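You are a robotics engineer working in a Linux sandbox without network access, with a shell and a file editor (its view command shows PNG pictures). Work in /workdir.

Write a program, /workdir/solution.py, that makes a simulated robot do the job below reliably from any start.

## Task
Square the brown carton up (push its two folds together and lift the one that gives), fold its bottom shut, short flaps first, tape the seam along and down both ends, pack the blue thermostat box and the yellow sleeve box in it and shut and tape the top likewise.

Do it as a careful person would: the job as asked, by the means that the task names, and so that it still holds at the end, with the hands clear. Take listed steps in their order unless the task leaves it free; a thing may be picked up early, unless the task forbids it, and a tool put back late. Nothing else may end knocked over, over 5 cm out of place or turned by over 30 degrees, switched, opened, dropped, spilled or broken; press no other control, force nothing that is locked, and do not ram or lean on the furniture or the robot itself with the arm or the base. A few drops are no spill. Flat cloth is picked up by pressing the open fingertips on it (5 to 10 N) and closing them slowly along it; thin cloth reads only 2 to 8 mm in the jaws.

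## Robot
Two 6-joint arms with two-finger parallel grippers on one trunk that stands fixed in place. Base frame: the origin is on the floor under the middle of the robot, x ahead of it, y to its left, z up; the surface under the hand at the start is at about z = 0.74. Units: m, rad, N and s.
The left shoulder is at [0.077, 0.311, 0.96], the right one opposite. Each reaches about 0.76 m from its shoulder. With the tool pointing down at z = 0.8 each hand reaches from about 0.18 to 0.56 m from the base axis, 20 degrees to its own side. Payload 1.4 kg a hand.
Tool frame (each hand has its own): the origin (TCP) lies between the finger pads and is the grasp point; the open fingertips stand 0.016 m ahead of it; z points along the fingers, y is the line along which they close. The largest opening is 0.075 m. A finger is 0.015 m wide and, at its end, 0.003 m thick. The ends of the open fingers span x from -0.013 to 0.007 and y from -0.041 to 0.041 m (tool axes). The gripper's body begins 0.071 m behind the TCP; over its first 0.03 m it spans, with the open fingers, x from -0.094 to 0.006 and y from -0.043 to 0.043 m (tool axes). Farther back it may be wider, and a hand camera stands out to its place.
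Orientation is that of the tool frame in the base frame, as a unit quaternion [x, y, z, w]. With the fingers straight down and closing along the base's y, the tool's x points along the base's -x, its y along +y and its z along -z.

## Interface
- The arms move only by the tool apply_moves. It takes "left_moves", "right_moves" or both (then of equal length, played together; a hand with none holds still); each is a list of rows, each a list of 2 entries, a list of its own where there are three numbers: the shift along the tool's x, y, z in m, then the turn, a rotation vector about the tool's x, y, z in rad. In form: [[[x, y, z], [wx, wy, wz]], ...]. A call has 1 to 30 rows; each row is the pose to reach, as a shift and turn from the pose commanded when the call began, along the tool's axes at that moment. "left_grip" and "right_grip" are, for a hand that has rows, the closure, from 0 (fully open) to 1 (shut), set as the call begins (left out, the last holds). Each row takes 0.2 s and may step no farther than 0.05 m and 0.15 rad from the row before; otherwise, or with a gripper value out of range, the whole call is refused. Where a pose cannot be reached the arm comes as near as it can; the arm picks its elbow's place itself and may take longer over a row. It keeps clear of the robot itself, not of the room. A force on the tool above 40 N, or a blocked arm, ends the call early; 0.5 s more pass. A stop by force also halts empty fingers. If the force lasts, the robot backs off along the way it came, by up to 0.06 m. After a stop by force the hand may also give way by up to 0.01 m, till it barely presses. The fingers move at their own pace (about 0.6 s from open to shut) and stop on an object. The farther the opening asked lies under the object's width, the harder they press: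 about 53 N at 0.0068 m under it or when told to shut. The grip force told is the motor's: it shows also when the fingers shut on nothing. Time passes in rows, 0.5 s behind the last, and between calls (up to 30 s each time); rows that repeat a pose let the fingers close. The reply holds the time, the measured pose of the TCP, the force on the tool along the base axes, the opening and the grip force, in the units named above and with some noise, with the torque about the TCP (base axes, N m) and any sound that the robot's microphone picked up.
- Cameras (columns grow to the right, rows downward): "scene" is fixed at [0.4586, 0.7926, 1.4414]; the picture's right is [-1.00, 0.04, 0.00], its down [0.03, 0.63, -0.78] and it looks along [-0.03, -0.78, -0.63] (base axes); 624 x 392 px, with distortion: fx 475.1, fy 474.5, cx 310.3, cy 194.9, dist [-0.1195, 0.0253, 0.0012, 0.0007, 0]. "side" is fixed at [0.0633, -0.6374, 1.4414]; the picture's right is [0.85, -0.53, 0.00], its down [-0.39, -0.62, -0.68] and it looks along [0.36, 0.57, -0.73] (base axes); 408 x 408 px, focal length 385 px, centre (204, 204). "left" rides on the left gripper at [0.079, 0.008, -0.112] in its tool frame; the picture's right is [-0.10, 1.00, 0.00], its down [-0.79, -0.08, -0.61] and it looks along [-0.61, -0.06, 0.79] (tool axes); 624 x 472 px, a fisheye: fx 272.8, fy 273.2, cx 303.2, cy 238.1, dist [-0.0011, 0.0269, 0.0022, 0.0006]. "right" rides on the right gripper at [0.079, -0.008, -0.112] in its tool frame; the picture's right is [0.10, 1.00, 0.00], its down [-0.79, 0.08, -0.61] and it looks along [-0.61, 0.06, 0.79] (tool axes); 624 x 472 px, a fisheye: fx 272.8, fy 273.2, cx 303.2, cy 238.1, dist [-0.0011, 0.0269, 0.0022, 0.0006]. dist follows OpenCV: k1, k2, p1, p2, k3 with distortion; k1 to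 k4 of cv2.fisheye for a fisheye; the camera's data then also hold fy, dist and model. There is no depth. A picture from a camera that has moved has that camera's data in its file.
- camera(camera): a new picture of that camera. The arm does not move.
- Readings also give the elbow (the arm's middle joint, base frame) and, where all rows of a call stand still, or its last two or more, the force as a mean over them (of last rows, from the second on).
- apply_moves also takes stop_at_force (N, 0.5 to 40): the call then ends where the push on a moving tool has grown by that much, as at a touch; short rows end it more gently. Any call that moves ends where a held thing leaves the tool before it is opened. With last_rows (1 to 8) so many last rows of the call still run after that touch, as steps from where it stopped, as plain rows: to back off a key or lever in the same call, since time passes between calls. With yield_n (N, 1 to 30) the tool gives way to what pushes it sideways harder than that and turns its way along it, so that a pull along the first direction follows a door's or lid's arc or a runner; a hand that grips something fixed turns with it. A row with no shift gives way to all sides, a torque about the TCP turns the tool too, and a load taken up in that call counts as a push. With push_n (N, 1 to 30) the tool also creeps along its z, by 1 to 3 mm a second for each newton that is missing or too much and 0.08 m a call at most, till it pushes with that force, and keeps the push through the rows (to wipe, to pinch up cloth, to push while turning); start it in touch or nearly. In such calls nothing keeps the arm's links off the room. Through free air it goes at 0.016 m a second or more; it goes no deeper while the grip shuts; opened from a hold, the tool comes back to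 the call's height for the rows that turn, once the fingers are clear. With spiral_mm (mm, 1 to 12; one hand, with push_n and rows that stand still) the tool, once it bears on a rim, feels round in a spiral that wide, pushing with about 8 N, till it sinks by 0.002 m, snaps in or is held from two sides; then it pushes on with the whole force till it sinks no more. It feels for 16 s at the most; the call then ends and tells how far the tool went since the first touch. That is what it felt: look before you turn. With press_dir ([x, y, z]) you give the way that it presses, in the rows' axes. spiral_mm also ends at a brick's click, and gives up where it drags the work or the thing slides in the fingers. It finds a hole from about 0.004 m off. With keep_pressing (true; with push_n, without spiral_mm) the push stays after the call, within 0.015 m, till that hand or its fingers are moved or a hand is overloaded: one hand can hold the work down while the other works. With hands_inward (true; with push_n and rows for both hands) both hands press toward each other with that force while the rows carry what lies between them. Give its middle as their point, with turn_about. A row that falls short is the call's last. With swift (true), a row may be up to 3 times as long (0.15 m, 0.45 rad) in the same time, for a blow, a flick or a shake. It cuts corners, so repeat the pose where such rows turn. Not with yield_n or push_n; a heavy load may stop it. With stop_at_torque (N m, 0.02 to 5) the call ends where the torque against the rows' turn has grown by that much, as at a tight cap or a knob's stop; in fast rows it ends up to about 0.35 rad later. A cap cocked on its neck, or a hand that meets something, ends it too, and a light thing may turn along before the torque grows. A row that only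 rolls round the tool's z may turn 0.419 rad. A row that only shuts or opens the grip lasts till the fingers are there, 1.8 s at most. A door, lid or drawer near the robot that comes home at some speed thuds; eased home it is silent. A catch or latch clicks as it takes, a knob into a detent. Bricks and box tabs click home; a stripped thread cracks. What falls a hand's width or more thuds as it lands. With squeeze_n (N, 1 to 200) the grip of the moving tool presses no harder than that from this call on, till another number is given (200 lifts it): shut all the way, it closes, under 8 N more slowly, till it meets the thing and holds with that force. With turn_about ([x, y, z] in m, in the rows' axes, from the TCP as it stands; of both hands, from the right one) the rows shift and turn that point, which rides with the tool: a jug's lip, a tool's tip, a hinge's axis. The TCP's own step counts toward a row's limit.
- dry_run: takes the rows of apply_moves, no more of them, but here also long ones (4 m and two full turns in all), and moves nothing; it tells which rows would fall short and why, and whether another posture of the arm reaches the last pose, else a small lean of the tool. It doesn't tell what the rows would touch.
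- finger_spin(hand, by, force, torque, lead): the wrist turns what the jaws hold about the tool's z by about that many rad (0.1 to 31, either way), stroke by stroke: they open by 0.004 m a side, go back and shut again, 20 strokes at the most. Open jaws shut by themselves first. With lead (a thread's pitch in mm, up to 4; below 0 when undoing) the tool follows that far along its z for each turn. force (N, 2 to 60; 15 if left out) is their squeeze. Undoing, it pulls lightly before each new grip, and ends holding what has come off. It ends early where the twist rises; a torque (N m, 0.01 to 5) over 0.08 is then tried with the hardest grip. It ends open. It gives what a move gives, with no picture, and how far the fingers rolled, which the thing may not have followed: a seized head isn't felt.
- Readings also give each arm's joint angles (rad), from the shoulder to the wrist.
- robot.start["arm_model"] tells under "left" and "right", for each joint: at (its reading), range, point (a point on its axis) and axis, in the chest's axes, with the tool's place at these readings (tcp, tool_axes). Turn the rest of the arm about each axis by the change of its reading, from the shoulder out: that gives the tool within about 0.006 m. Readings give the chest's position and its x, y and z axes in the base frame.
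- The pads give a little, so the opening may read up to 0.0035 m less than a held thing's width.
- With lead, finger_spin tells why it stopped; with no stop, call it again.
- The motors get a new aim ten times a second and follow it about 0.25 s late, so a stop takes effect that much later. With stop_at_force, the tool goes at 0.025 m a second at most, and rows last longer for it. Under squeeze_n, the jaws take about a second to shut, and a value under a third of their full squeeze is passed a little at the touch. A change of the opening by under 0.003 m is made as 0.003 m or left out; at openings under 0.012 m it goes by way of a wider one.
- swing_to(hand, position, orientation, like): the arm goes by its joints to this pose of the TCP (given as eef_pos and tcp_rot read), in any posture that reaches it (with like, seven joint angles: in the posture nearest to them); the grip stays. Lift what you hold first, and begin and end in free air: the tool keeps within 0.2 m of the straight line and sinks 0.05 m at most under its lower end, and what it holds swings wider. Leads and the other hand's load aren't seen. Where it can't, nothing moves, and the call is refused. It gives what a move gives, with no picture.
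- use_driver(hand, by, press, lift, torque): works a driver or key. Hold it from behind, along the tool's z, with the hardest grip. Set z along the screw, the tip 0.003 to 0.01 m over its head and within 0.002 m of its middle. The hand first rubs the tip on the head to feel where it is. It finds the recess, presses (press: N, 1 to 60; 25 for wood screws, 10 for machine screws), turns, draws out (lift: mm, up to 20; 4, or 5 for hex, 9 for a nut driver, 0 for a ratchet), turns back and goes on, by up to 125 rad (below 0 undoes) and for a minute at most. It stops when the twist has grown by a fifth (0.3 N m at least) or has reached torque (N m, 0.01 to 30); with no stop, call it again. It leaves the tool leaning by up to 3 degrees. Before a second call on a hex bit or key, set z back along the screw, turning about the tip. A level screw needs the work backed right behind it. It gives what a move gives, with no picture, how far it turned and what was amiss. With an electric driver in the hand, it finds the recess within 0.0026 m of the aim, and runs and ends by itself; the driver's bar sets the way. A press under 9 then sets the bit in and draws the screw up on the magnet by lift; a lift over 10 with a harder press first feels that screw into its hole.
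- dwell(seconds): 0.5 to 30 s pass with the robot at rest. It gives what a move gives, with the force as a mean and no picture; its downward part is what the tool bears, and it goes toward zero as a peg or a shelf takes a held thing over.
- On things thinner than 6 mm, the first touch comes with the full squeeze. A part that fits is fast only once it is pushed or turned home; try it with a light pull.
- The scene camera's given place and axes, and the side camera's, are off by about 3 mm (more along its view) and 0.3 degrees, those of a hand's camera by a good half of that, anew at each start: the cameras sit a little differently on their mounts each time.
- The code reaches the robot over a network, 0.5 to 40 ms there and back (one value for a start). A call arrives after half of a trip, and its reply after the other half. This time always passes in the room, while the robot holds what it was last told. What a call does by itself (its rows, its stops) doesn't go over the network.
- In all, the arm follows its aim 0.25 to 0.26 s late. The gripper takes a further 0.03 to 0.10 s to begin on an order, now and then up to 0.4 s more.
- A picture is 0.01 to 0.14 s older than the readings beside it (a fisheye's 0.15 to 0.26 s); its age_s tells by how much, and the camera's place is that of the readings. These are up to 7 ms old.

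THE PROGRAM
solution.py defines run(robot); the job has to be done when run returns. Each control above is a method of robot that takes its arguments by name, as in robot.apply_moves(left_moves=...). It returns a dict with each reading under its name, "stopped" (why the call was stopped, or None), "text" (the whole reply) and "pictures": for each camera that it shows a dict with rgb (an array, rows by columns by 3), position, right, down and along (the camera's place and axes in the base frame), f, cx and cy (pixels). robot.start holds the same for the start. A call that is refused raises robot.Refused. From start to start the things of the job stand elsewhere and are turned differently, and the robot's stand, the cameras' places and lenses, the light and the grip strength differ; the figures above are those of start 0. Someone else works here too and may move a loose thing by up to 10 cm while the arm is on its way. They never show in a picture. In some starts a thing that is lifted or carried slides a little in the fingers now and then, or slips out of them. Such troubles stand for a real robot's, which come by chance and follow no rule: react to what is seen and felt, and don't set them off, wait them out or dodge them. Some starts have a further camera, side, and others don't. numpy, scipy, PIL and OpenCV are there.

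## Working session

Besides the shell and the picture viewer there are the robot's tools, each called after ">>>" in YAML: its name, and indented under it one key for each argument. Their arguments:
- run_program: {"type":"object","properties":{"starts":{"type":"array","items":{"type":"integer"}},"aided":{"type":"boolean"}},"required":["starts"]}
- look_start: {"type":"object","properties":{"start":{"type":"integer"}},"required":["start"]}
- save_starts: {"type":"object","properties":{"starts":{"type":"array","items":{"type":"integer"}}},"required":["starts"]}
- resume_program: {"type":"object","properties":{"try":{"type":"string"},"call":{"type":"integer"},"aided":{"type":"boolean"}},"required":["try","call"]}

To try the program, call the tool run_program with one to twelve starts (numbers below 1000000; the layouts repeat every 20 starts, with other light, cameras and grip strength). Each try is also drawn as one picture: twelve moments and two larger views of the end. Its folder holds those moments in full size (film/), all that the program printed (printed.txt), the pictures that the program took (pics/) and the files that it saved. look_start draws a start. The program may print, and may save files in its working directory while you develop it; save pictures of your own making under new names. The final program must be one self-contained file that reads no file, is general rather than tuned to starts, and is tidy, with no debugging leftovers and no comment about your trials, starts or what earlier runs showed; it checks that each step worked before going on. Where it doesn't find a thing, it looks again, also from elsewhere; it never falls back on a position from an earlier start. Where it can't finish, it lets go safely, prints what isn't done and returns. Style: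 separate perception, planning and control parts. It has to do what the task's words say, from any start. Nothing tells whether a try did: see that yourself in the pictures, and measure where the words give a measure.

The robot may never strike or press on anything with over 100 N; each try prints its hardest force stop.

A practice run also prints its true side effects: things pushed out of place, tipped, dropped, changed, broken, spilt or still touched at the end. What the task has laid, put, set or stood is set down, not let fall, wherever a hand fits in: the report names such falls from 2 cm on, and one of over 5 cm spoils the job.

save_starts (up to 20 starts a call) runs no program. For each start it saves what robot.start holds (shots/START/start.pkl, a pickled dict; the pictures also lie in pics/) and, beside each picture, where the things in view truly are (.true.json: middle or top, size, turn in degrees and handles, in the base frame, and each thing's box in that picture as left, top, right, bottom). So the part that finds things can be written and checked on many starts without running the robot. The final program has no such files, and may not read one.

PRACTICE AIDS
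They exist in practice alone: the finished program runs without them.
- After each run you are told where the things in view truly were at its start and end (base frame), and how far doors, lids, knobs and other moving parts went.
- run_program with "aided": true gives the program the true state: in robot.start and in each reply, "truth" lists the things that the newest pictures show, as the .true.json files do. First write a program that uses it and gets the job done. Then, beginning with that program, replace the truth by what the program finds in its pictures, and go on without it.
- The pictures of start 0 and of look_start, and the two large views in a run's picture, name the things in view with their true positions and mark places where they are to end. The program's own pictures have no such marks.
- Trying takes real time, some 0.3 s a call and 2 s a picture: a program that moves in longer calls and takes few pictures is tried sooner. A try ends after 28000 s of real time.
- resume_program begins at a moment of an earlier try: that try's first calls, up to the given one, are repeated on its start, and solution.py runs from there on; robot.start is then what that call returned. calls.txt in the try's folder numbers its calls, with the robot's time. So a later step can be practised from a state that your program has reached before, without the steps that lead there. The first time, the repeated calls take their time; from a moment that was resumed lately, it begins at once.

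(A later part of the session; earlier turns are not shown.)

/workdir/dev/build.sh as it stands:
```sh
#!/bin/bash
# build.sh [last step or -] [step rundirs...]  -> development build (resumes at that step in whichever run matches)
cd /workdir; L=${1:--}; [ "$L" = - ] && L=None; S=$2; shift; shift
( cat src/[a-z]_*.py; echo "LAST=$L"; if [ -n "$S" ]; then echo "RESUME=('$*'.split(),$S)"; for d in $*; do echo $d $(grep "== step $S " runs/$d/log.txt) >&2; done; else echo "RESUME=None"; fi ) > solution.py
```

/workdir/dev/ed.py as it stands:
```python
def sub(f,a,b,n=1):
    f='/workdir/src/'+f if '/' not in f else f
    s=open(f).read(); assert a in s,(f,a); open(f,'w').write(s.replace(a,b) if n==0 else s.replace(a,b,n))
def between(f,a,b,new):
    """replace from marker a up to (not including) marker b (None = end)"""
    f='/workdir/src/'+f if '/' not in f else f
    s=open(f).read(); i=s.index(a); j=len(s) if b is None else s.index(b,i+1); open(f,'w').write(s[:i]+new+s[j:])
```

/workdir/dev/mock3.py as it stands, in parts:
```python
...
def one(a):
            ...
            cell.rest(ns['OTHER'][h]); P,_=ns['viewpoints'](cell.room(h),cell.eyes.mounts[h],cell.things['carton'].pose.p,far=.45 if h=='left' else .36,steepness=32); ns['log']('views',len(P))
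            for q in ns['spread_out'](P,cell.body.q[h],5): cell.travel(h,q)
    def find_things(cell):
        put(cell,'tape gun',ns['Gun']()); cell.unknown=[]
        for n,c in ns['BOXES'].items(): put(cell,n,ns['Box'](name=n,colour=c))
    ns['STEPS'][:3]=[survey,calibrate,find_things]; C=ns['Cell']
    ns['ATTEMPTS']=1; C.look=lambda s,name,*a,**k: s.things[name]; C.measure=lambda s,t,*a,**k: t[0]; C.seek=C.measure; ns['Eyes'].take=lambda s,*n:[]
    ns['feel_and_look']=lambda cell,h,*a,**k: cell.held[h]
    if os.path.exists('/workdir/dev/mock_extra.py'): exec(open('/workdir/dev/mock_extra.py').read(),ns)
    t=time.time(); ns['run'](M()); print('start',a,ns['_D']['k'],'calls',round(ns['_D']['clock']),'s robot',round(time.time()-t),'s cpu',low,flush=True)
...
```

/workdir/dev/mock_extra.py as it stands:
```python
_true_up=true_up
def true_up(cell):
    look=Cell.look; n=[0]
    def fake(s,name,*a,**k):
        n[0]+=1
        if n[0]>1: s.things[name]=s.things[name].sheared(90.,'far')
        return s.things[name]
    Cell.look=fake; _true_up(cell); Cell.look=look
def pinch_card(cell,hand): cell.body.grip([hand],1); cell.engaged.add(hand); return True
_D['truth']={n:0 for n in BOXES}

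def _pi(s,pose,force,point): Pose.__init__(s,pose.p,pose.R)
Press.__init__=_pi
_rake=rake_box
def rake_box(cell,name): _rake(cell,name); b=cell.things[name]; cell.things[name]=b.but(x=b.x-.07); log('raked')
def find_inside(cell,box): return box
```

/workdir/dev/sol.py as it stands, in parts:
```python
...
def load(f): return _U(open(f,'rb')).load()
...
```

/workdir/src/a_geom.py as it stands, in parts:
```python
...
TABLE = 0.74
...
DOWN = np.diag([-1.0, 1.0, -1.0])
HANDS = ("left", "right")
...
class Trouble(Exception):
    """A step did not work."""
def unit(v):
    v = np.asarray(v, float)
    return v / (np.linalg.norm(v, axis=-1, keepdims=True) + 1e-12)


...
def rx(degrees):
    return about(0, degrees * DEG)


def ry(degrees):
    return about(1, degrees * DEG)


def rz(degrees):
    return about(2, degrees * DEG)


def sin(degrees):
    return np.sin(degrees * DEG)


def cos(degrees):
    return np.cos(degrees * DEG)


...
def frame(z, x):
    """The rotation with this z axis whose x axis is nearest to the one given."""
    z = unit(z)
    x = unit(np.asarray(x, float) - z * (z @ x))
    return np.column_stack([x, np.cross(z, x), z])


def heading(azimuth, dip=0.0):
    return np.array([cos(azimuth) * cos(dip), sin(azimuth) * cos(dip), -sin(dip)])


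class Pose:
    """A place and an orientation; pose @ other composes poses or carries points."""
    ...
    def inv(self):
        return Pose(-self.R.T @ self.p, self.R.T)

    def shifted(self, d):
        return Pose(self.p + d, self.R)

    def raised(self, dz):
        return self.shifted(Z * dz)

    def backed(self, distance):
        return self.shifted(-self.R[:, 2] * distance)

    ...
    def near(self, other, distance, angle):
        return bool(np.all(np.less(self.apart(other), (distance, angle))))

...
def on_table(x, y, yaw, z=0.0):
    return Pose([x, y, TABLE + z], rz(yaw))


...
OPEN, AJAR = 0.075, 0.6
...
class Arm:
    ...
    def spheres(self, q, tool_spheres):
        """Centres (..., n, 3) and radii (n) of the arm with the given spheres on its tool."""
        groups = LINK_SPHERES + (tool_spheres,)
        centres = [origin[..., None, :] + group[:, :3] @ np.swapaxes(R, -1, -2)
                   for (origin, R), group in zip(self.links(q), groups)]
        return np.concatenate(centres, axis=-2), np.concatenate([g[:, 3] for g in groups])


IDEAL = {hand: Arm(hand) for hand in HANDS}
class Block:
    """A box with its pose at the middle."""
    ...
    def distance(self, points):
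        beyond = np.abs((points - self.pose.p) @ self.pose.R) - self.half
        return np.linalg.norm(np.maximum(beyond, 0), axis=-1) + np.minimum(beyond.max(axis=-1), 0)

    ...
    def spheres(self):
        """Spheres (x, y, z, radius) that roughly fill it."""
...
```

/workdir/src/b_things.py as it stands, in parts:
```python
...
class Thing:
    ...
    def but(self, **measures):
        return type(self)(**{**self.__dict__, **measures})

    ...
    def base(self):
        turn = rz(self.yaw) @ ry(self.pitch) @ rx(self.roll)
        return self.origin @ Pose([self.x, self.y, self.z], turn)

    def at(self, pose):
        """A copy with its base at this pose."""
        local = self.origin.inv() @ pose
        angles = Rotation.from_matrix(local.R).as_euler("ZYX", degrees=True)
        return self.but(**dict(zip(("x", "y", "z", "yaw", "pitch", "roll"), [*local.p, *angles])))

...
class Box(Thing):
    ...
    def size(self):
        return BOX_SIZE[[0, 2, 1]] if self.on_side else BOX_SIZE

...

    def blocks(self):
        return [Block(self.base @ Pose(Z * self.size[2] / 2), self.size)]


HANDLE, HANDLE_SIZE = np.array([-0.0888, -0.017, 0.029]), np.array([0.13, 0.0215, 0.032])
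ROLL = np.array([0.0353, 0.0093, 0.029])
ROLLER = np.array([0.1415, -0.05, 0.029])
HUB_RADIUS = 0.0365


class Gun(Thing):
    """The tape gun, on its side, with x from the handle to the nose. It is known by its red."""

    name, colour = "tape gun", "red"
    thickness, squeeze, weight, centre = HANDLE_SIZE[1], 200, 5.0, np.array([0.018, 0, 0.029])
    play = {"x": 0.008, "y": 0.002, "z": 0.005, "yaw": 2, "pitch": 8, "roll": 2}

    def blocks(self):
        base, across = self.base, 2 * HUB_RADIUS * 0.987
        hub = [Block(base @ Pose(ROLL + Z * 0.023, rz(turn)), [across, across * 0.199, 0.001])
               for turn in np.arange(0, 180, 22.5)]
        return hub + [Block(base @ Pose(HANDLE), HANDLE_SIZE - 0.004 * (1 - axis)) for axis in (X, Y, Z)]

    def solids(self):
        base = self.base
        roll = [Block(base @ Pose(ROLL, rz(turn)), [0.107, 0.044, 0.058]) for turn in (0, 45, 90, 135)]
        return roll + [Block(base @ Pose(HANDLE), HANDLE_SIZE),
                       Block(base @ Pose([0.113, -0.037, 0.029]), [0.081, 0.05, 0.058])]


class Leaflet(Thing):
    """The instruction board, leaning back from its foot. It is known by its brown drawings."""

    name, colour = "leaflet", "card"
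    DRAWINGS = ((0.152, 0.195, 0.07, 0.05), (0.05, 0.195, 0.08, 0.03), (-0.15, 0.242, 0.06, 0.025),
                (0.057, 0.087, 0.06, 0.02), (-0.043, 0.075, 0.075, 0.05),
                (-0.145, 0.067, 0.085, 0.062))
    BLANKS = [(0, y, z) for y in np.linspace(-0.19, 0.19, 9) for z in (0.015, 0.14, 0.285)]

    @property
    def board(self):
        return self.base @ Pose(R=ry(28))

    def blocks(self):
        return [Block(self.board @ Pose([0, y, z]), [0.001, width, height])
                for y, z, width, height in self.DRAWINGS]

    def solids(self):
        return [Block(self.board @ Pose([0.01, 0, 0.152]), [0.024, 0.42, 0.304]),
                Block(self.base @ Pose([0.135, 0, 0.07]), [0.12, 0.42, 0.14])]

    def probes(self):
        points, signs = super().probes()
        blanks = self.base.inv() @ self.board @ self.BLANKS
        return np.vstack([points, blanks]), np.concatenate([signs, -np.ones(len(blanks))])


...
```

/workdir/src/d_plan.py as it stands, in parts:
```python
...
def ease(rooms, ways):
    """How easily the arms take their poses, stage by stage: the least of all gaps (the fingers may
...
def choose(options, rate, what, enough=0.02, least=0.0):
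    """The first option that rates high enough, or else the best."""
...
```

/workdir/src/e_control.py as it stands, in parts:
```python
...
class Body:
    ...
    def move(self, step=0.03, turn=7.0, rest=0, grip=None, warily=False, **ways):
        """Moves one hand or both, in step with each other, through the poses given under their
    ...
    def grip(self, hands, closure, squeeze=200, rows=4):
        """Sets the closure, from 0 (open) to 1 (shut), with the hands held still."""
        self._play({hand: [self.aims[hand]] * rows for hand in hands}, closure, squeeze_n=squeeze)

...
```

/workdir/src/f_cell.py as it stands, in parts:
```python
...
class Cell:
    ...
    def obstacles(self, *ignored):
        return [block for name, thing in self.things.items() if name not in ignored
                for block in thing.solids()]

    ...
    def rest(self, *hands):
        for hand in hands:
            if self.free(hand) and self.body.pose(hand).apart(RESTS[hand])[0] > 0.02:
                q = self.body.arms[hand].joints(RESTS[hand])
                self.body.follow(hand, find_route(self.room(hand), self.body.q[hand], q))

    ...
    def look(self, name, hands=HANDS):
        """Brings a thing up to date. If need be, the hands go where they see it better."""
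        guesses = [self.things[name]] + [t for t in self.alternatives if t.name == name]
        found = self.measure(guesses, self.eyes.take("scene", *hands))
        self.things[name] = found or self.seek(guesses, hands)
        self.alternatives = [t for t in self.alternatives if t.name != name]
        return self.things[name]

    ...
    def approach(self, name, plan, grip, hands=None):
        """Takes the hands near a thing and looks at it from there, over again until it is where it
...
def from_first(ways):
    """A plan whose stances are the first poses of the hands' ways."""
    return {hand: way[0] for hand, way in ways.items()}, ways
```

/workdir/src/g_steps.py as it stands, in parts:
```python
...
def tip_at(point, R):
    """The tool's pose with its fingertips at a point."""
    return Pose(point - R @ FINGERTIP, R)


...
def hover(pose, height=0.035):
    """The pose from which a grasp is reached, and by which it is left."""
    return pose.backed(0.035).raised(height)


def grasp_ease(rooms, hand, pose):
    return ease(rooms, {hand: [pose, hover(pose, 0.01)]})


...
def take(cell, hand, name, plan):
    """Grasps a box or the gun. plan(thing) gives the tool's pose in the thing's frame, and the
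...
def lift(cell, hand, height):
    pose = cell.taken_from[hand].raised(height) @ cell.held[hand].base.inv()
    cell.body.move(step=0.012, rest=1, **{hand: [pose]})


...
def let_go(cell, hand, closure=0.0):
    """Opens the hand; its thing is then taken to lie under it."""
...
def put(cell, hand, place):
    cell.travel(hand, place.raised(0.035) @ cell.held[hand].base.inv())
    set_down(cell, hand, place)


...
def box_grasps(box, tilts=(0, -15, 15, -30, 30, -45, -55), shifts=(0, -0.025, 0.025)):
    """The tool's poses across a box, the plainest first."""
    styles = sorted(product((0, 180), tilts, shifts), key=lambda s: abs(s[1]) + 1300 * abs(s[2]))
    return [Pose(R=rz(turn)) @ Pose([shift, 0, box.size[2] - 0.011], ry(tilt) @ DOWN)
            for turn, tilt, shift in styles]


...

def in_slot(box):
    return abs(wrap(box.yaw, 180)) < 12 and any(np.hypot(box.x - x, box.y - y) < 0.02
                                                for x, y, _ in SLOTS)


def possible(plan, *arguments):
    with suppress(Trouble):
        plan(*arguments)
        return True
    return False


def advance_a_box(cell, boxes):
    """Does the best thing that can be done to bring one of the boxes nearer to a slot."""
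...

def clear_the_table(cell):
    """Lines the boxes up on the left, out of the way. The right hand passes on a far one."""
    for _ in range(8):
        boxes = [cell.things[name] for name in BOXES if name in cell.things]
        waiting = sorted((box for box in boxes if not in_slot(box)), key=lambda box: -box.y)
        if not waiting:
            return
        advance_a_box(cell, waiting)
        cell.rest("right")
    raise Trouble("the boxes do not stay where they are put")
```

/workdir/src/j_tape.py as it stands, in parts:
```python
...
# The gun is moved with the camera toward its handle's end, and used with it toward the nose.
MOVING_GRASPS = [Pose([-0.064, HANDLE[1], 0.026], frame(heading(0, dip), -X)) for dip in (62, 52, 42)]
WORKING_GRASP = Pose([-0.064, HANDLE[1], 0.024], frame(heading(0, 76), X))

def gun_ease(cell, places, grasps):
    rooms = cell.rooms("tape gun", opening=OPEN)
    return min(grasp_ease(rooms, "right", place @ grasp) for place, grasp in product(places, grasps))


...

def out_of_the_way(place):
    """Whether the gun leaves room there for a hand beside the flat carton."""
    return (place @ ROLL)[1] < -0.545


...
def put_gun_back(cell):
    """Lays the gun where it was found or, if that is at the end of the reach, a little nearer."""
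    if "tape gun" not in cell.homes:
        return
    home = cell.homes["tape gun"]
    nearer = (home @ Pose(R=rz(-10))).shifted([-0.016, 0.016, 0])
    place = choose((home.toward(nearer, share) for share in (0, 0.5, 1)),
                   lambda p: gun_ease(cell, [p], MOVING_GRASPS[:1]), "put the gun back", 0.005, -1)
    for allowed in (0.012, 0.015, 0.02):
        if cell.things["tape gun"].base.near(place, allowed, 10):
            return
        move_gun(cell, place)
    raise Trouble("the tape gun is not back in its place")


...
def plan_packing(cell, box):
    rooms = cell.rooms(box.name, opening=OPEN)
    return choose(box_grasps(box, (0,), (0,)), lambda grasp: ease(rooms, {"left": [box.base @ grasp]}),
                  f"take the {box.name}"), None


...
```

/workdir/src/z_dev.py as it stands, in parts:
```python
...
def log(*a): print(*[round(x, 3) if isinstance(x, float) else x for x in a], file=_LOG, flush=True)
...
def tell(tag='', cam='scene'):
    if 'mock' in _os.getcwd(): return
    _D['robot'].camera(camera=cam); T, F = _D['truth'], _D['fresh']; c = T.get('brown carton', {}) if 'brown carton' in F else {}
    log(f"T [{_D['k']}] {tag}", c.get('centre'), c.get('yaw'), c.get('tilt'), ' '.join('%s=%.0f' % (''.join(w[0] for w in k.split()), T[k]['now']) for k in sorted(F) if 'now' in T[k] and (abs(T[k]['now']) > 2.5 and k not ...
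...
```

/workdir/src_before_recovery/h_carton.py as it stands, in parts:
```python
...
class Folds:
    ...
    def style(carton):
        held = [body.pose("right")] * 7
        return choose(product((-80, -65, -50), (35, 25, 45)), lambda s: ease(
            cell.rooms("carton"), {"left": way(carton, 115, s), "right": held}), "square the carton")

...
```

View /workdir/v/a.png

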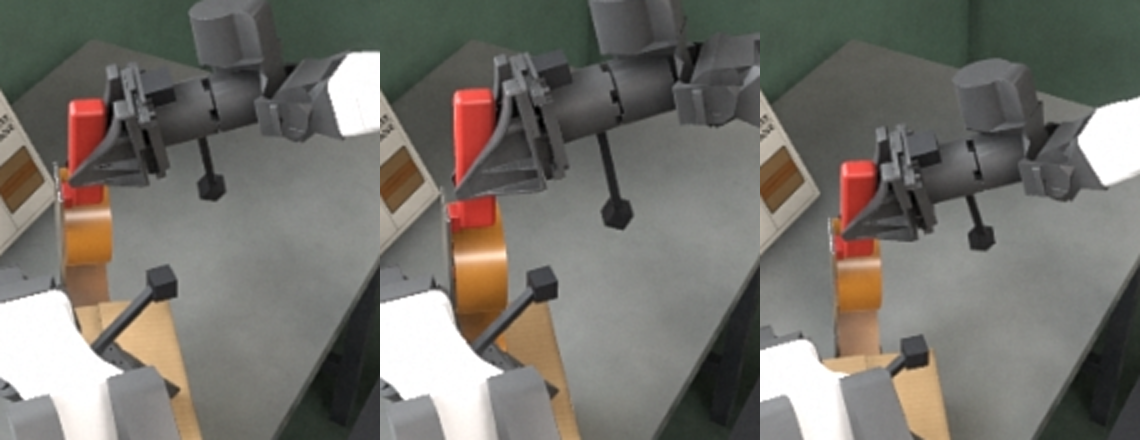

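```bash
cd /workdir && python3 - <<'E'
exec(open('dev/ed.py').read())
# --- things: grasps and ways of lying belong to the things
sub('b_things.py','''    def blocks(self):
        return [Block(self.base @ Pose(Z * self.size[2] / 2), self.size)]
''','''    def blocks(self):
        return [Block(self.base @ Pose(Z * self.size[2] / 2), self.size)]

    def grasps(self, tilts=(0, -15, 15, -30, 30, -45, -55), shifts=(0, -0.025, 0.025)):
        """The tool's poses across it, the plainest first."""
        styles = sorted(product((0, 180), tilts, shifts),
                        key=lambda style: abs(style[1]) + 1300 * abs(style[2]))
        return [Pose(R=rz(turn)) @ Pose([shift, 0, self.size[2] - 0.011], ry(tilt) @ DOWN)
                for turn, tilt, shift in styles]

    def tipping_edges(self):
        """The y of the edges over which it can be laid flat."""
        return self.thickness / 2, -self.thickness / 2
''')
between('b_things.py','class Gun(Thing)','class Leaflet','''class Gun(Thing):
    """The tape gun, with x from the handle to the nose. It is known by its red. It lies on its side
    plate unless a fall has left it 'rolled' onto an edge or onto its other side."""

    name, colour, rolled = "tape gun", "red", 0
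    squeeze, weight, centre = 200, 5.0, np.array([0.018, 0, 0.029])
    play = {"x": 0.008, "y": 0.002, "z": 0.005, "yaw": 2, "pitch": 8, "roll": 2}
    HEIGHTS_AND_PITCHES = {0: (0.029, 0), 180: (0.029, 0), 90: (0.0456, -6.6), -90: (0.0496, -21)}

    @property
    def on_side(self):
        return abs(self.rolled) == 90

    @property
    def thickness(self):
        return HANDLE_SIZE[2 if self.on_side else 1]

    @property
    def pose(self):
        height, pitch = self.HEIGHTS_AND_PITCHES[self.rolled]
        return self.base @ Pose(Z * height, ry(pitch) @ rx(self.rolled)) @ Pose(-Z * ROLL[2])

    def fallen(self):
        return [self.but(rolled=rolled) for rolled in self.HEIGHTS_AND_PITCHES]

    def blocks(self):
        pose, across = self.pose, 2 * HUB_RADIUS * 0.987
        hub = [Block(pose @ Pose(ROLL + Z * 0.023, rz(turn)), [across, across * 0.199, 0.001])
               for turn in np.arange(0, 180, 22.5) if self.rolled != 180]
        return hub + [Block(pose @ Pose(HANDLE), HANDLE_SIZE - 0.004 * (1 - axis))
                      for axis in (X, Y, Z)]

    def solids(self):
        pose = self.pose
        roll = [Block(pose @ Pose(ROLL, rz(turn)), [0.107, 0.044, 0.058])
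                for turn in (0, 45, 90, 135)]
        return roll + [Block(pose @ Pose([0.113, -0.037, 0.029]), [0.081, 0.05, 0.058]),
                       Block(pose @ Pose(HANDLE), HANDLE_SIZE)]

    def grasp(self, dip, camera=-1, along=-0.064, depth=0.003):
        """The tool's pose across the handle, with its camera toward the nose (1) or away (-1)."""
        handle = self.base.inv() @ self.pose @ Pose([along, *HANDLE[1:]], rx(-self.rolled))
        return handle @ Pose(-Z * depth, frame(heading(0, dip), camera * X))

    def grasps(self):
        return ([self.grasp(dip, camera) for dip in (76, 62, 90) for camera in (-1, 1)]
                + [self.grasp(52), self.grasp(42), self.grasp(105, 1, -0.07)]
                + [self.grasp(120, 1, -0.08), self.grasp(132, 1, -0.095)])

    def tipping_edges(self):
        return [np.sign(self.rolled) * ROLL[2]]


''')
between('g_steps.py','# Boxes','def in_slot','''# Moving loose things about

SLOTS = [(x, 0.205, yaw) for x in (0.335, 0.495) for yaw in (0, 180)]
HANDOVERS = [(x, y, yaw + turn) for x, y, yaw, turn in product(
    (0.42, 0.36, 0.48), (0.0, -0.04), (0, 30, 60, -30), (0, 180))]


def plan_move(cell, hand, thing, spots):
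    """A grasp and a place, at one of the spots (x, y, yaw), with which this hand can move it."""
    rooms = cell.rooms(thing.name, opening=OPEN)
    spots = sorted(spots, key=lambda spot: abs(spot[0] - thing.x) > 0.09)
    bulk = thing.base.inv() @ np.vstack([block.spheres()[:, :3] for block in thing.solids()])
    clear = [place for place in (on_table(*spot) for spot in spots) if not any(
        block.distance(place @ bulk).min() < 0.03 for block in cell.obstacles(thing.name))]

    def ratings(grasp):
        return [min(grasp_ease(rooms, hand, place @ grasp), 0.015) for place in clear]

    def rate(grasp):
        rating = grasp_ease(rooms, hand, thing.base @ grasp)
        return min(rating, max(ratings(grasp), default=-1)) if rating > 0 else rating

    grasp = choose(thing.grasps(), rate, f"move the {thing.name}", 0.015, 0.006)
    return grasp, clear[np.argmax(ratings(grasp))]


def move_thing(cell, hand, name, spots):
    place = take(cell, hand, name, lambda thing: plan_move(cell, hand, thing, spots))
    lift(cell, hand, 0.035)
    put(cell, hand, place)


def plan_laying_flat(cell, hand, thing):
    """A grasp, and the poses that tip a thing over a long edge."""
    rooms = cell.rooms(thing.name, opening=OPEN)

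    def way(grasp, y):
        edge = Pose(Y * y)
        poses = [thing.base @ edge @ Pose(0.002 * Z, rx(-np.sign(y) * angle)) @ edge.inv() @ grasp
                 for angle in (0, 16, 32, 48)]
        return poses + [poses[-1].backed(0.05)]

    options = ((grasp, way(grasp, y)) for grasp in thing.grasps() for y in thing.tipping_edges())
    return choose(options, lambda o: ease(rooms, {hand: o[1]}), f"lay the {thing.name} flat", 0.012)


def lay_flat(cell, hand, name):
    way = take(cell, hand, name, lambda thing: plan_laying_flat(cell, hand, thing))
    cell.body.move(step=0.008, turn=4, rest=2, **{hand: way[:-1]})
    cell.alternatives += let_go(cell, hand).fallen()
    cell.body.move(step=0.008, rest=2, **{hand: [way[-1], way[-1].raised(0.03)]})
    cell.look(name, (hand,))


def rake(cell, name):
    """Draws a thing that is too far away to be grasped nearer, with a fingertip behind it."""
    def ways(block, hand, dip):
        middle = np.array([*block.pose.p[:2], TABLE])
        out = unit(middle - [0.25, np.clip(middle[1] + 0.15, -0.4, 0), TABLE])
        edge = np.min(block.half / (np.abs(out @ block.pose.R) + 1e-9))
        R = frame(cos(dip) * out - sin(dip) * Z, -out)
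        stages = ((0, 0.07), (0.03, 0.06), (0.03, 0.02), (-0.06, 0.02), (-0.055, 0.07))
        return {hand: [tip_at(middle + out * (edge + d) + Z * z, R) for d, z in stages]}

    def plan(thing):
        rooms, block = cell.rooms(name), thing.solids()[-1]
        options = [ways(block, hand, dip) for dip in (65, 55, 48, 42) for hand in HANDS]
        return from_first(choose(options, lambda o: ease(rooms, o), f"reach the {name}", 0.012))

    chosen = cell.approach(name, plan, grip=1)[1]
    cell.body.move(step=0.012, rest=2, **chosen)
    cell.look(name, tuple(chosen))


def possible(plan, *arguments):
    with suppress(Trouble):
        plan(*arguments)
        return True
    return False


def advance(cell, things, *goals):
    """Does the best that can be done to bring one of the things nearer to where it is wanted. Each
    goal is a hand with the spots where it may put a thing."""
    for (hand, spots), thing in product(goals, things):
        if thing.on_side and possible(plan_laying_flat, cell, hand, thing):
            return lay_flat(cell, hand, thing.name)
        if not thing.on_side and possible(plan_move, cell, hand, thing, spots):
            return move_thing(cell, hand, thing.name, spots)
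    return rake(cell, max(things, key=lambda thing: thing.x).name)


''')
s=open('src/g_steps.py').read(); i=s.index('def possible',s.index('def in_slot')); j=s.index('def clear_the_table'); s=s[:i]+s[j:]
s=s.replace('advance_a_box(cell, waiting)','advance(cell, waiting, ("left", SLOTS), ("right", HANDOVERS))'); open('src/g_steps.py','w').write(s)
between('j_tape.py','MOVING_GRASPS = ','\n\ndef gun_ease','''MOVING_GRASPS = [Gun().grasp(dip) for dip in (62, 52, 42)]
WORKING_GRASP = Gun().grasp(76, camera=1, depth=0.005)
''')
sub('j_tape.py','box_grasps(box, (0,), (0,))','box.grasps((0,), (0,))')
sub('j_tape.py','def out_of_the_way','''def turn_gun_over(cell):
    """Takes a gun that lies upside down by the end of its handle, and leads it over its nose. The
    grip is so light that the handle swivels between the fingertips."""
    body, along, length = cell.body, -0.125, ROLLER[0] + 0.137
    place = take(cell, "right", "tape gun", lambda gun: (gun.grasp(76, 1, along, 0.005), gun.base))
    start, way = place @ cell.held["right"].base.inv(), []
    body.carried["right"] = []
    body.grip(["right"], 1, 18)
    for angle in range(10, 181, 10):
        x = np.interp(angle, (0, 60, 90, 120, 140, 180), (0, 0.03, 0.13, 0.27, 0.35, 0.37))
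        z = length * sin(angle) + ROLL[2] * (abs(cos(angle)) - 1)
        turn = ry(np.interp(angle, (0, 180), (0, 28)))
        way.append(Pose(start.p + place.R @ [x, 0, z], place.R @ turn @ place.R.T @ start.R))
    for k in range(0, 18, 3): body.move(step=0.012, rest=2, right=way[k:k + 3]); tell('flip', 'right'); log(_D['truth']['red tape gun']) #dev
    gun = cell.held["right"].but(rolled=0)
    cell.held["right"] = gun.at(gun.grasp(76, -1, along).inv())
    let_go(cell, "right")
    body.move(step=0.02, rest=2, right=[hover(way[-1])])
    cell.alternatives += cell.things["tape gun"].fallen()
    cell.look("tape gun", ("right",))


def out_of_the_way''')
sub('dev/mock_extra.py','_rake=rake_box\ndef rake_box','_rake=rake\ndef rake')
E
dev/build.sh -; dev/sp <<E
cell=load('/workdir/runs/081_start7/step14.pkl')[0]; rooms=cell.rooms('tape gun',opening=.03)
along,length=-.125,.2785; out=[]
for x,y,yaw,cam in product((.3,.35,.4,.45),(-.65,-.6,-.55,-.5,-.45,-.4),range(-180,180,30),(1,-1)):
    gun=Gun(x=x,y=y,yaw=yaw,rolled=180); place=gun.base; start=place@gun.grasp(76,cam,along); way=[start]
    for angle in range(30,181,30):
        X_=np.interp(angle,(0,60,90,120,140,180),(0,.03,.13,.27,.35,.37)); z=length*sin(angle)+ROLL[2]*(abs(cos(angle))-1)
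        way.append(Pose(start.p+place.R@[X_,0,z],place.R@ry(28*angle/180)@place.R.T@start.R))
    out.append((round(ease(rooms,{'right':way}),3),x,y,yaw,cam))
out.sort(reverse=True); print(out[:14])
E
```

```text
[(0.007, 0.3, -0.45, -120, -1), (0.004, 0.35, -0.45, -120, -1), (0.004, 0.3, -0.4, -150, 1), (0.004, 0.3, -0.45, 90, 1), (0.004, 0.3, -0.45, -150, 1), (0.003, 0.35, -0.55, 60, -1), (0.003, 0.3, -0.4, -90, -1), (0.003, 0.3, -0.5, -150, 1), (0.003, 0.3, -0.55, 60, 1), (0.002, 0.4, -0.4, -120, -1), (0.002, 0.4, -0.45, -120, -1), (0.002, 0.35, -0.4, -120, -1), (0.002, 0.3, -0.4, -120, -1), (0.002, 0.3, -0.5, -120, -1)]
```

```bash
cd /workdir && dev/sp <<E
cell=load('/workdir/runs/081_start7/step14.pkl')[0]; cell.body.arms=dict(IDEAL); rooms=cell.rooms('tape gun',opening=.03)
along,length=-.125,.2785; out=[]
for x,y,yaw,cam,(d0,d1) in product((.35,.4,.45),(-.65,-.6,-.55,-.5),range(-180,180,30),(1,-1),((60,60),(55,85),(120,120),(95,125),(70,70),(110,110))):
    gun=Gun(x=x,y=y,yaw=yaw,rolled=180); place=gun.base; way=[]
    for angle in range(0,181,30):
        X_=np.interp(angle,(0,60,90,120,135,180),(0,0,.11,.25,.3,.3)); z=length*sin(angle)+ROLL[2]*(abs(cos(angle))-1)
        way.append(place@gun.grasp(d0+(d1-d0)*angle/180,cam,along).shifted([X_,0,z]))
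    out.append((round(ease(rooms,{'right':way}),3),x,y,yaw,cam,d0,d1))
out.sort(reverse=True); print(out[:24])
print(json.load(open('/workdir/dev/layouts.json'))['0'].keys()); print([(k,np.round(v['leaflet'],2).tolist()) for k,v in json.load(open('/workdir/dev/layouts.json')).items()])
E
```

```text
[(0.036, 0.4, -0.5, 120, 1, 120, 120), (0.036, 0.35, -0.5, -60, -1, 60, 60), (0.036, 0.35, -0.5, -180, 1, 120, 120), (0.036, 0.35, -0.55, 0, -1, 60, 60), (0.036, 0.35, -0.55, -60, -1, 60, 60), (0.036, 0.35, -0.55, -180, 1, 120, 120), (0.035, 0.35, -0.6, 0, -1, 60, 60), (0.034, 0.35, -0.6, 90, 1, 120, 120), (0.032, 0.4, -0.5, -60, -1, 60, 60), (0.032, 0.4, -0.5, -180, 1, 120, 120), (0.031, 0.35, -0.55, -90, -1, 60, 60), (0.03, 0.4, -0.5, 0, -1, 60, 60), (0.03, 0.35, -0.55, 90, 1, 120, 120), (0.024, 0.35, -0.5, 0, -1, 70, 70), (0.022, 0.4, -0.55, 0, -1, 60, 60), (0.022, 0.35, -0.5, -60, -1, 70, 70), (0.022, 0.35, -0.5, -180, 1, 110, 110), (0.02, 0.35, -0.55, 90, 1, 110, 110), (0.019, 0.45, -0.5, 30, -1, 60, 60), (0.019, 0.4, -0.5, 30, -1, 60, 60), (0.017, 0.35, -0.55, 0, -1, 70, 70), (0.016, 0.4, -0.5, 30, -1, 70, 70), (0.016, 0.35, -0.5, 30, -1, 70, 70), (0.015, 0.4, -0.5, -150, 1, 120, 120)]
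dict_keys(['carton', 'leaflet', 'tape gun', 'blue thermostat box', 'yellow sleeve box'])
[('0', [0.67, -0.2, -17.49]), ('1', [0.62, -0.3, -5.0]), ('2', [0.67, -0.32, -11.6]), ('3', [0.69, -0.45, 1.2]), ('4', [0.49, -0.12, 1.0]), ('5', [0.56, -0.27, -6.9]), ('6', [0.73, -0.25, -0.77]), ('7', [0.75, -0.32, -0.78]), ('8', [0.74, -0.3, 1.25]), ('9', [0.73, -0.25, -0.91]), ('10', [0.61, -0.19, -3.0]), ('11', [0.67, -0.25, 0.0]), ('12', [0.51, -0.23, -15.0]), ('13', [0.59, -0.22, -1.0]), ('14', [0.73, -0.35, 1.42]), ('15', [0.62, -0.26, -4.0]), ('16', [0.67, -0.24, -8.14]), ('17', [0.73, -0.35, -1.53]), ('18', [0.57, -0.25, 0.0]), ('19', [0.68, -0.11, -9.46])]
```

```bash
cd /workdir && python3 - <<'E'
exec(open('dev/ed.py').read())
between('j_tape.py','def turn_gun_over','def out_of_the_way','''def turn_gun_over(cell):
    """Takes a gun that lies upside down by the end of its handle, and leads it over its nose. The
    grip is so light that the handle swivels between the fingertips."""
    body, along = cell.body, -0.125
    gun = take(cell, "right", "tape gun", lambda gun: (gun.grasp(60, -1, along, 0), gun))
    start, angles = gun.base @ cell.held["right"].base.inv(), np.arange(10, 181, 10)
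    ahead = np.interp(angles, (60, 90, 120, 135), (0, 0.11, 0.25, 0.3))
    up = (ROLLER[0] + 0.01 - along) * sin(angles) + ROLL[2] * (np.abs(cos(angles)) - 1)
    way = [start.shifted(gun.base.R @ [x, 0, z]) for x, z in zip(ahead, up)]
    body.carried["right"] = []
    body.grip(["right"], 1, 18)
    for k in range(0, 18, 3): body.move(step=0.012, rest=2, right=way[k:k + 3]); tell('flip', 'right'); log(_D['truth']['red tape gun']) #dev
    gun = cell.held["right"].but(rolled=180 - gun.rolled)
    cell.held["right"] = gun.at(gun.grasp(120, 1, along).inv())
    cell.alternatives += let_go(cell, "right").fallen()
    body.move(step=0.02, rest=2, right=[hover(way[-1])])
    cell.look("tape gun", ("right",))


GUN_SPOTS = list(product((0.42, 0.36), (-0.6, -0.55), (20, 45, -20)))
TURNING_SPOTS = list(product((0.37,), (-0.55,), (-45, -60, -25, -80)))
STOPOVERS = list(product((0.38,), (-0.55,), (-90, 90, -120, 120)))


def fetch_gun(cell):
    """Brings a gun that has fallen back to the right of the table, and the right way up."""
    for _ in range(8):
        gun = cell.things["tape gun"]
        if not gun.rolled and gun.y < -0.48 and max(
                gun_ease(cell, [gun.base], [grasp]) for grasp in MOVING_GRASPS) > -0.015:
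            return
        spots = TURNING_SPOTS if gun.rolled else GUN_SPOTS
        if gun.rolled == 180 and any(gun.base.near(on_table(*spot), 0.04, 15) for spot in spots):
            turn_gun_over(cell)
        else:
            advance(cell, [gun], ("right", spots), ("right", STOPOVERS), ("left", HANDOVERS))
    raise Trouble("the tape gun cannot be fetched")


''')
sub('j_tape.py','''    cell.look("tape gun", ("right",))
    for _ in range(3):
        gun = cell.things["tape gun"]
        if out_of''','''    cell.look("tape gun", ("right",))
    fetch_gun(cell)
    for _ in range(3):
        gun = cell.things["tape gun"]
        if out_of''')
sub('j_tape.py','''    home = cell.homes["tape gun"]
''','''    fetch_gun(cell)
    home = cell.homes["tape gun"]
''')
E
cat > src/yz_exp.py <<'E'
E
rm src/yz_exp.py; cat > src/x_exp.py <<'E'

def gt():
    t=_D['truth']['red tape gun']; log('GUN', t['centre'], t['yaw'], t['tilt'], 'red tape gun' in _D['fresh'], 'believed', cell_g())
def clear_the_table(cell):
    global cell_g
    cell_g=lambda: [round(getattr(cell.things['tape gun'],k),3) for k in ('x','y','yaw','rolled')]
    cell.rest('left')
    move_thing(cell,'right','tape gun',TURNING_SPOTS); gt()
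def slide_into_place(cell):
    turn_gun_over(cell); gt()
def square_up(cell):
    fetch_gun(cell); gt()
E
dev/build.sh 6
```

```text
(no output)
```

>>> run_program:
  starts: [13]
  aided: true

```text
start 13: the program ran to its end; ended at 77 s after 49 calls; force stops 0; side effects: none; picture: runs/082_start13/film.png
truly, at the start (base frame, m): brown carton middle [0.288, -0.223, 0.742], turned -65.0 degrees; blue thermostat box middle [0.458, -0.011, 0.76], turned -38.0 degrees; brown carton inside top [0.248, -0.242, 0.818], turned -65.0 degrees; yellow sleeve box middle [0.304, 0.138, 0.76], turned -156.0 degrees; brown carton back wall middle [0.353, -0.358, 0.751], turned to 178.0 degrees (shut 90.0, open 0.0); brown carton back top flap middle [0.433, -0.32, 0.751], turned to 0.0 degrees (shut 90.0, open 0.0); brown carton left wall middle [0.275, -0.195, 0.748], turned to 2.0 degrees (shut 90.0, open 0.0); brown carton front top flap middle [0.369, -0.184, 0.742], turned to 0.0 degrees (shut 90.0, open 0.0); brown carton left top flap middle [0.352, -0.159, 0.748], turned to 0.0 degrees (shut 90.0, open 0.0); brown carton back bottom flap middle [0.273, -0.396, 0.751], turned to 0.0 degrees (shut 90.0, open 0.0); brown carton front bottom flap middle [0.208, -0.261, 0.742], turned to 0.0 degrees (shut 90.0, open 0.0); brown carton left bottom flap middle [0.199, -0.232, 0.748], turned to 0.0 degrees (shut 90.0, open 0.0); leaflet middle [0.685, -0.221, 0.873], turned -91.0 degrees; red tape gun middle [0.463, -0.631, 0.769], turned 15.0 degrees
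truly, at the end (base frame, m): brown carton middle [0.288, -0.223, 0.742], turned -65.0 degrees; blue thermostat box middle [0.458, -0.011, 0.76], turned -38.0 degrees; brown carton inside top [0.248, -0.242, 0.818], turned -65.0 degrees; yellow sleeve box middle [0.304, 0.138, 0.76], turned -156.0 degrees; red tape gun middle [0.463, -0.631, 0.769], turned 15.0 degrees; brown carton right bottom flap middle [0.289, -0.422, 0.744], turned to -0.0 degrees (shut 90.0, open 0.0); brown carton back bottom flap middle [0.273, -0.396, 0.751], turned to 0.0 degrees (shut 90.0, open 0.0); brown carton back wall middle [0.353, -0.358, 0.751], turned to 178.0 degrees (shut 90.0, open 0.0); brown carton back top flap middle [0.433, -0.32, 0.751], turned to 0.0 degrees (shut 90.0, open 0.0); brown carton front bottom flap middle [0.208, -0.261, 0.742], turned to 0.0 degrees (shut 90.0, open 0.0); brown carton left bottom flap middle [0.199, -0.232, 0.748], turned to 0.0 degrees (shut 90.0, open 0.0); brown carton left wall middle [0.275, -0.195, 0.748], turned to 2.0 degrees (shut 90.0, open 0.0); brown carton front top flap middle [0.369, -0.184, 0.742], turned to 0.0 degrees (shut 90.0, open 0.0); brown carton left top flap middle [0.352, -0.159, 0.748], turned to 0.0 degrees (shut 90.0, open 0.0)
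truly, parts that move: brown carton back wall turns from 90 (shut) to 0 (open) degrees: 178 at the start, 178 to 178 on the way, 178 at the end; brown carton back top flap turns from 90 (shut) to 0 (open) degrees: 0 at the start, 0 to 0 on the way, 0 at the end; brown carton left wall turns from 90 (shut) to 0 (open) degrees: 2 at the start, 2 to 2 on the way, 2 at the end; brown carton front top flap turns from 90 (shut) to 0 (open) degrees: 0 at the start, 0 to 0 on the way, 0 at the end; brown carton left top flap turns from 90 (shut) to 0 (open) degrees: 0 at the start, 0 to 0 on the way, 0 at the end; brown carton back bottom flap turns from 90 (shut) to 0 (open) degrees: 0 at the start, 0 to 0 on the way, 0 at the end; brown carton front bottom flap turns from 90 (shut) to 0 (open) degrees: 0 at the start, 0 to 0 on the way, 0 at the end; brown carton left bottom flap turns from 90 (shut) to 0 (open) degrees: 0 at the start, 0 to 0 on the way, 0 at the end
failed in clear_the_table Trouble('the arms have no room to move the tape gun')
```

```bash
cd /workdir && N=70 W=190 dev/lg 082_start13 4-5 | sed "s/'name': 'red tape gun', //; s/'size.*'yaw'/yaw/" | grep -v "^T " | cut -c1-150
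```

```text
(no output)
```

>>> run_program:
  starts: [20]
  aided: true

```text
start 20: the program ran to its end; ended at 160 s after 124 calls; force stops 0; side effects: none; picture: runs/083_start20/film.png
truly, at the start (base frame, m): brown carton middle [0.388, -0.127, 0.742], turned -91.0 degrees; blue thermostat box middle [0.464, 0.097, 0.76], turned -64.0 degrees; brown carton inside top [0.344, -0.127, 0.818], turned -91.0 degrees; yellow sleeve box middle [0.576, 0.274, 0.76], turned 14.0 degrees; brown carton left wall middle [0.389, -0.097, 0.748], turned to 2.0 degrees (shut 90.0, open 0.0); brown carton left bottom flap middle [0.304, -0.096, 0.748], turned to 0.0 degrees (shut 90.0, open 0.0); brown carton front bottom flap middle [0.3, -0.126, 0.742], turned to 0.0 degrees (shut 90.0, open 0.0); brown carton back wall middle [0.387, -0.277, 0.751], turned to 178.0 degrees (shut 90.0, open 0.0); brown carton back bottom flap middle [0.298, -0.276, 0.751], turned to 0.0 degrees (shut 90.0, open 0.0); brown carton left top flap middle [0.474, -0.098, 0.748], turned to 0.0 degrees (shut 90.0, open 0.0); brown carton front top flap middle [0.477, -0.128, 0.742], turned to 0.0 degrees (shut 90.0, open 0.0); brown carton right wall middle [0.387, -0.308, 0.744], turned to 2.0 degrees (shut 90.0, open 0.0); brown carton right bottom flap middle [0.302, -0.306, 0.744], turned to -0.0 degrees (shut 90.0, open 0.0); brown carton back top flap middle [0.476, -0.278, 0.751], turned to 0.0 degrees (shut 90.0, open 0.0); leaflet middle [0.754, -0.216, 0.873], turned -107.0 degrees
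truly, at the end (base frame, m): brown carton middle [0.388, -0.127, 0.742], turned -91.0 degrees; blue thermostat box middle [0.464, 0.097, 0.76], turned -64.0 degrees; brown carton inside top [0.344, -0.127, 0.818], turned -91.0 degrees; yellow sleeve box middle [0.576, 0.274, 0.76], turned 14.0 degrees; red tape gun middle [0.372, -0.551, 0.769], turned -45.0 degrees; brown carton right bottom flap middle [0.302, -0.306, 0.744], turned to -0.0 degrees (shut 90.0, open 0.0); brown carton back bottom flap middle [0.298, -0.276, 0.751], turned to 0.0 degrees (shut 90.0, open 0.0); brown carton back wall middle [0.387, -0.277, 0.751], turned to 178.0 degrees (shut 90.0, open 0.0); brown carton back top flap middle [0.476, -0.278, 0.751], turned to 0.0 degrees (shut 90.0, open 0.0); brown carton front bottom flap middle [0.3, -0.126, 0.742], turned to 0.0 degrees (shut 90.0, open 0.0); brown carton left bottom flap middle [0.304, -0.096, 0.748], turned to 0.0 degrees (shut 90.0, open 0.0); brown carton left wall middle [0.389, -0.097, 0.748], turned to 2.0 degrees (shut 90.0, open 0.0); brown carton front top flap middle [0.477, -0.128, 0.742], turned to 0.0 degrees (shut 90.0, open 0.0); brown carton left top flap middle [0.474, -0.098, 0.748], turned to 0.0 degrees (shut 90.0, open 0.0)
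truly, parts that move: brown carton left wall turns from 90 (shut) to 0 (open) degrees: 2 at the start, 2 to 2 on the way, 2 at the end; brown carton left bottom flap turns from 90 (shut) to 0 (open) degrees: 0 at the start, 0 to 0 on the way, 0 at the end; brown carton front bottom flap turns from 90 (shut) to 0 (open) degrees: 0 at the start, 0 to 0 on the way, 0 at the end; brown carton back wall turns from 90 (shut) to 0 (open) degrees: 178 at the start, 178 to 178 on the way, 178 at the end; brown carton back bottom flap turns from 90 (shut) to 0 (open) degrees: 0 at the start, 0 to 0 on the way, 0 at the end; brown carton left top flap turns from 90 (shut) to 0 (open) degrees: 0 at the start, 0 to 0 on the way, 0 at the end; brown carton front top flap turns from 90 (shut) to 0 (open) degrees: 0 at the start, 0 to 0 on the way, 0 at the end; brown carton right wall turns from 90 (shut) to 0 (open) degrees: 2 at the start, 2 to 2 on the way, 2 at the end
failed in slide_into_place Stopped('a move stops again and again')
```

```bash
cd /workdir && N=70 W=250 dev/lg 083_start20 4-5 | sed "s/'name': 'red tape gun', //; s/'size[^]]*]//" | grep -v "^T " | cut -c1-150
```

```text
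== step 4 slide_into_place at call 55 t=104 real=98
 [56] t=107 r [.255 -.461 .834] e[-1 1 -1] .6d F[-2 -0 2] w0.075
# [58] fit11 tape g q=.98 sc14/15 ri49/49 x=.370 y=-.550 yaw=-45 sd2.6 err [-2 1 0] yaw .4 tilt 0 handle [-2 0 0]
 [59] t=108 r [.256 -.461 .811] e[-13 14 43] .3d F[0 0 3] w0.075
 TEXT ["right hand out of reach, approached as far as the arm can: row 2 (row 2: the arm would meet the robot's body; short by .008 m and .0 rad)"]
 [60] t=109 r [.256 -.46 .811] e[-13 14 43] .3d F[-2 1 1] w0.075
 TEXT ["right hand out of reach, approached as far as the arm can: row 1 (row 1: the arm would meet the robot's body; short by .01 m and .0 rad)"]
 [61] t=110 r [.256 -.46 .811] e[-13 14 43] .3d F[-3 -0 2] w0.075
 TEXT ["right hand out of reach, approached as far as the arm can: row 1 (row 1: the arm would meet the robot's body; short by .011 m and .0 rad)"]
 [62] t=110 r [.256 -.46 .811] e[-13 14 43] .3d F[-2 0 2] w0.075
 TEXT ["right hand out of reach, approached as far as the arm can: row 1 (row 1: the arm would meet the robot's body; short by .01 m and .0 rad)"]
 [63] t=111 r [.256 -.46 .811] e[-13 14 43] .3d F[-2 1 2] w0.075
 TEXT ["right hand out of reach, approached as far as the arm can: row 1 (row 1: the arm would meet the robot's body; short by .011 m and .0 rad)"]
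 [64] t=112 r [.256 -.46 .811] e[-13 14 43] .3d F[-1 1 1] w0.075
 TEXT ["right hand out of reach, approached as far as the arm can: row 1 (row 1: the arm would meet the robot's body; short by .01 m and .0 rad)"]
!! retry a move stops again and again
 [65] t=113 l [.273 .47 1.002] e[1 1 1] .1d F[-3 -2 -2] w0.075
 [66] t=114 r [.256 -.46 .811] e[-0 0 -0] .1d F[1 -2 -1] w0.075
 [67] t=115 r [.246 -.448 .846] e[2 -0 -1] .4d F[1 -2 -2] w0.075
 [68] t=116 r [.234 -.436 .88] e[1 -0 -1] .3d F[0 0 -2] w0.075
 [69] t=117 r [.231 -.431 .891] e[9 -8 -25] .1d F[-1 -1 -2] w0.075
 TEXT ["right hand out of reach, approached as far as the arm can: row 2 (row 2: the arm would meet the robot's body; short by .009 m and .0 rad)"]
 [70] t=118 r [.231 -.431 .891] e[9 -8 -25] .1d F[-1 -1 -2] w0.075
 TEXT ["right hand out of reach, approached as far as the arm can: row 1 (row 1: the arm would meet the robot's body; short by .009 m and .0 rad)"]
 [71] t=118 r [.231 -.431 .891] e[9 -8 -25] .1d F[-1 -1 -2] w0.075
 TEXT ["right hand out of reach, approached as far as the arm can: row 1 (row 1: the arm would meet the robot's body; short by .008 m and .0 rad)"]
 [72] t=119 r [.231 -.431 .891] e[9 -8 -25] .1d F[-1 -2 -2] w0.075
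 TEXT ["right hand out of reach, approached as far as the arm can: row 1 (row 1: the arm would meet the robot's body; short by .01 m and .0 rad)"]
 [73] t=120 r [.231 -.431 .891] e[9 -8 -25] .1d F[0 -2 -2] w0.075
 TEXT ["right hand out of reach, approached as far as the arm can: row 1 (row 1: the arm would meet the robot's body; short by .009 m and .0 rad)"]
 [74] t=121 r [.231 -.431 .891] e[9 -8 -25] .1d F[0 -2 -3] w0.075
 TEXT ["right hand out of reach, approached as far as the arm can: row 1 (row 1: the arm would meet the robot's body; short by .009 m and .0 rad)"]
 [75] t=123 r [.255 -.462 .837] e[-1 -0 3] .4d F[0 2 2] w0.075
# [77] fit12 tape g q=.98 sc14/15 ri50/50 x=.370 y=-.551 yaw=-45 sd2.6 err [-2 0 0] yaw .3 tilt 0 handle [-3 -0 0]
 [78] t=124 r [.258 -.463 .812] e[-11 12 44] .1d F[-0 1 4] w0.075
 TEXT ["right hand out of reach, approached as far as the arm can: row 2 (row 2: the arm would meet the robot's body; short by .009 m and .0 rad)"]
 [79] t=125 r [.258 -.462 .812] e[-11 12 43] .2d F[-1 0 2] w0.075
 TEXT ["right hand out of reach, approached as far as the arm can: row 1 (row 1: the arm would meet the robot's body; short by .011 m and .0 rad)"]
 [80] t=126 r [.258 -.462 .812] e[-11 12 43] .2d F[-1 -1 3] w0.075
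 TEXT ["right hand out of reach, approached as far as the arm can: row 1 (row 1: the arm would meet the robot's body; short by .01 m and .0 rad)"]
 [81] t=126 r [.258 -.462 .812] e[-11 12 43] .2d F[-0 -0 3] w0.075
 TEXT ["right hand out of reach, approached as far as the arm can: row 1 (row 1: the arm would meet the robot's body; short by .01 m and .0 rad)"]
 [82] t=127 r [.258 -.462 .812] e[-11 12 43] .2d F[0 -1 3] w0.075
 TEXT ["right hand out of reach, approached as far as the arm can: row 1 (row 1: the arm would meet the robot's body; short by .01 m and .0 rad)"]
 [83] t=128 r [.258 -.462 .812] e[-11 12 43] .2d F[0 0 4] w0.075
 TEXT ["right hand out of reach, approached as far as the arm can: row 1 (row 1: the arm would meet the robot's body; short by .011 m and .0 rad)"]
!! retry a move stops again and again
 [84] t=129 l [.274 .471 1.003] e[1 1 1] .1d F[-3 -3 -3] w0.075
 [85] t=130 r [.258 -.462 .812] e[-0 -0 -0] .1d F[-2 -1 2] w0.075
 [86] t=131 r [.245 -.448 .845] e[-0 2 -1] .4d F[0 -1 -4] w0.075
 [87] t=132 r [.232 -.434 .88] e[-1 1 -0] .4d F[0 -1 -2] w0.075
 [88] t=133 r [.229 -.433 .885] e[11 -11 -30] .2d F[0 -1 -3] w0.075
 TEXT ["right hand out of reach, approached as far as the arm can: row 1 (row 1: the arm would meet the robot's body; short by .004 m and .0 rad)"]
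 [89] t=134 r [.23 -.432 .887] e[11 -11 -28] .1d F[1 -3 0] w0.075
 TEXT ["right hand out of reach, approached as far as the arm can: row 1 (row 1: the arm would meet the robot's body; short by .007 m and .0 rad)"]
 [90] t=134 r [.23 -.432 .887] e[11 -11 -28] .1d F[-1 -1 -0] w0.075
 TEXT ["right hand out of reach, approached as far as the arm can: row 1 (row 1: the arm would meet the robot's body; short by .006 m and .0 rad)"]
 [91] t=135 r [.23 -.432 .887] e[11 -11 -28] .1d F[1 -1 -1] w0.075
 TEXT ["right hand out of reach, approached as far as the arm can: row 1 (row 1: the arm would meet the robot's body; short by .007 m and .0 rad)"]
 [92] t=136 r [.23 -.432 .887] e[11 -11 -28] .1d F[0 -0 1] w0.075
 TEXT ["right hand out of reach, approached as far as the arm can: row 1 (row 1: the arm would meet the robot's body; short by .005 m and .0 rad)"]
 [93] t=136 r [.23 -.432 .887] e[11 -11 -28] .1d F[0 -1 0] w0.075
 TEXT ["right hand out of reach, approached as far as the arm can: row 1 (row 1: the arm would meet the robot's body; short by .006 m and .0 rad)"]
 [94] t=138 r [.254 -.462 .834] e[-3 1 -0] .7d F[-2 1 1] w0.075
# [96] fit13 tape g q=.98 sc14/15 ri48/48 x=.370 y=-.551 yaw=-45 sd2.6 err [-2 0 0] yaw .3 tilt 0 handle [-2 -0 0]
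 [97] t=140 r [.256 -.462 .812] e[-12 12 43] .1d F[-2 -0 1] w0.075
 TEXT ["right hand out of reach, approached as far as the arm can: row 2 (row 2: the arm would meet the robot's body; short by .008 m and .0 rad)"]
 [98] t=141 r [.256 -.462 .812] e[-12 12 43] .2d F[-1 -2 2] w0.075
 TEXT ["right hand out of reach, approached as far as the arm can: row 1 (row 1: the arm would meet the robot's body; short by .009 m and .0 rad)"]
 [99] t=141 r [.256 -.462 .812] e[-12 12 43] .2d F[-1 -1 2] w0.075
```

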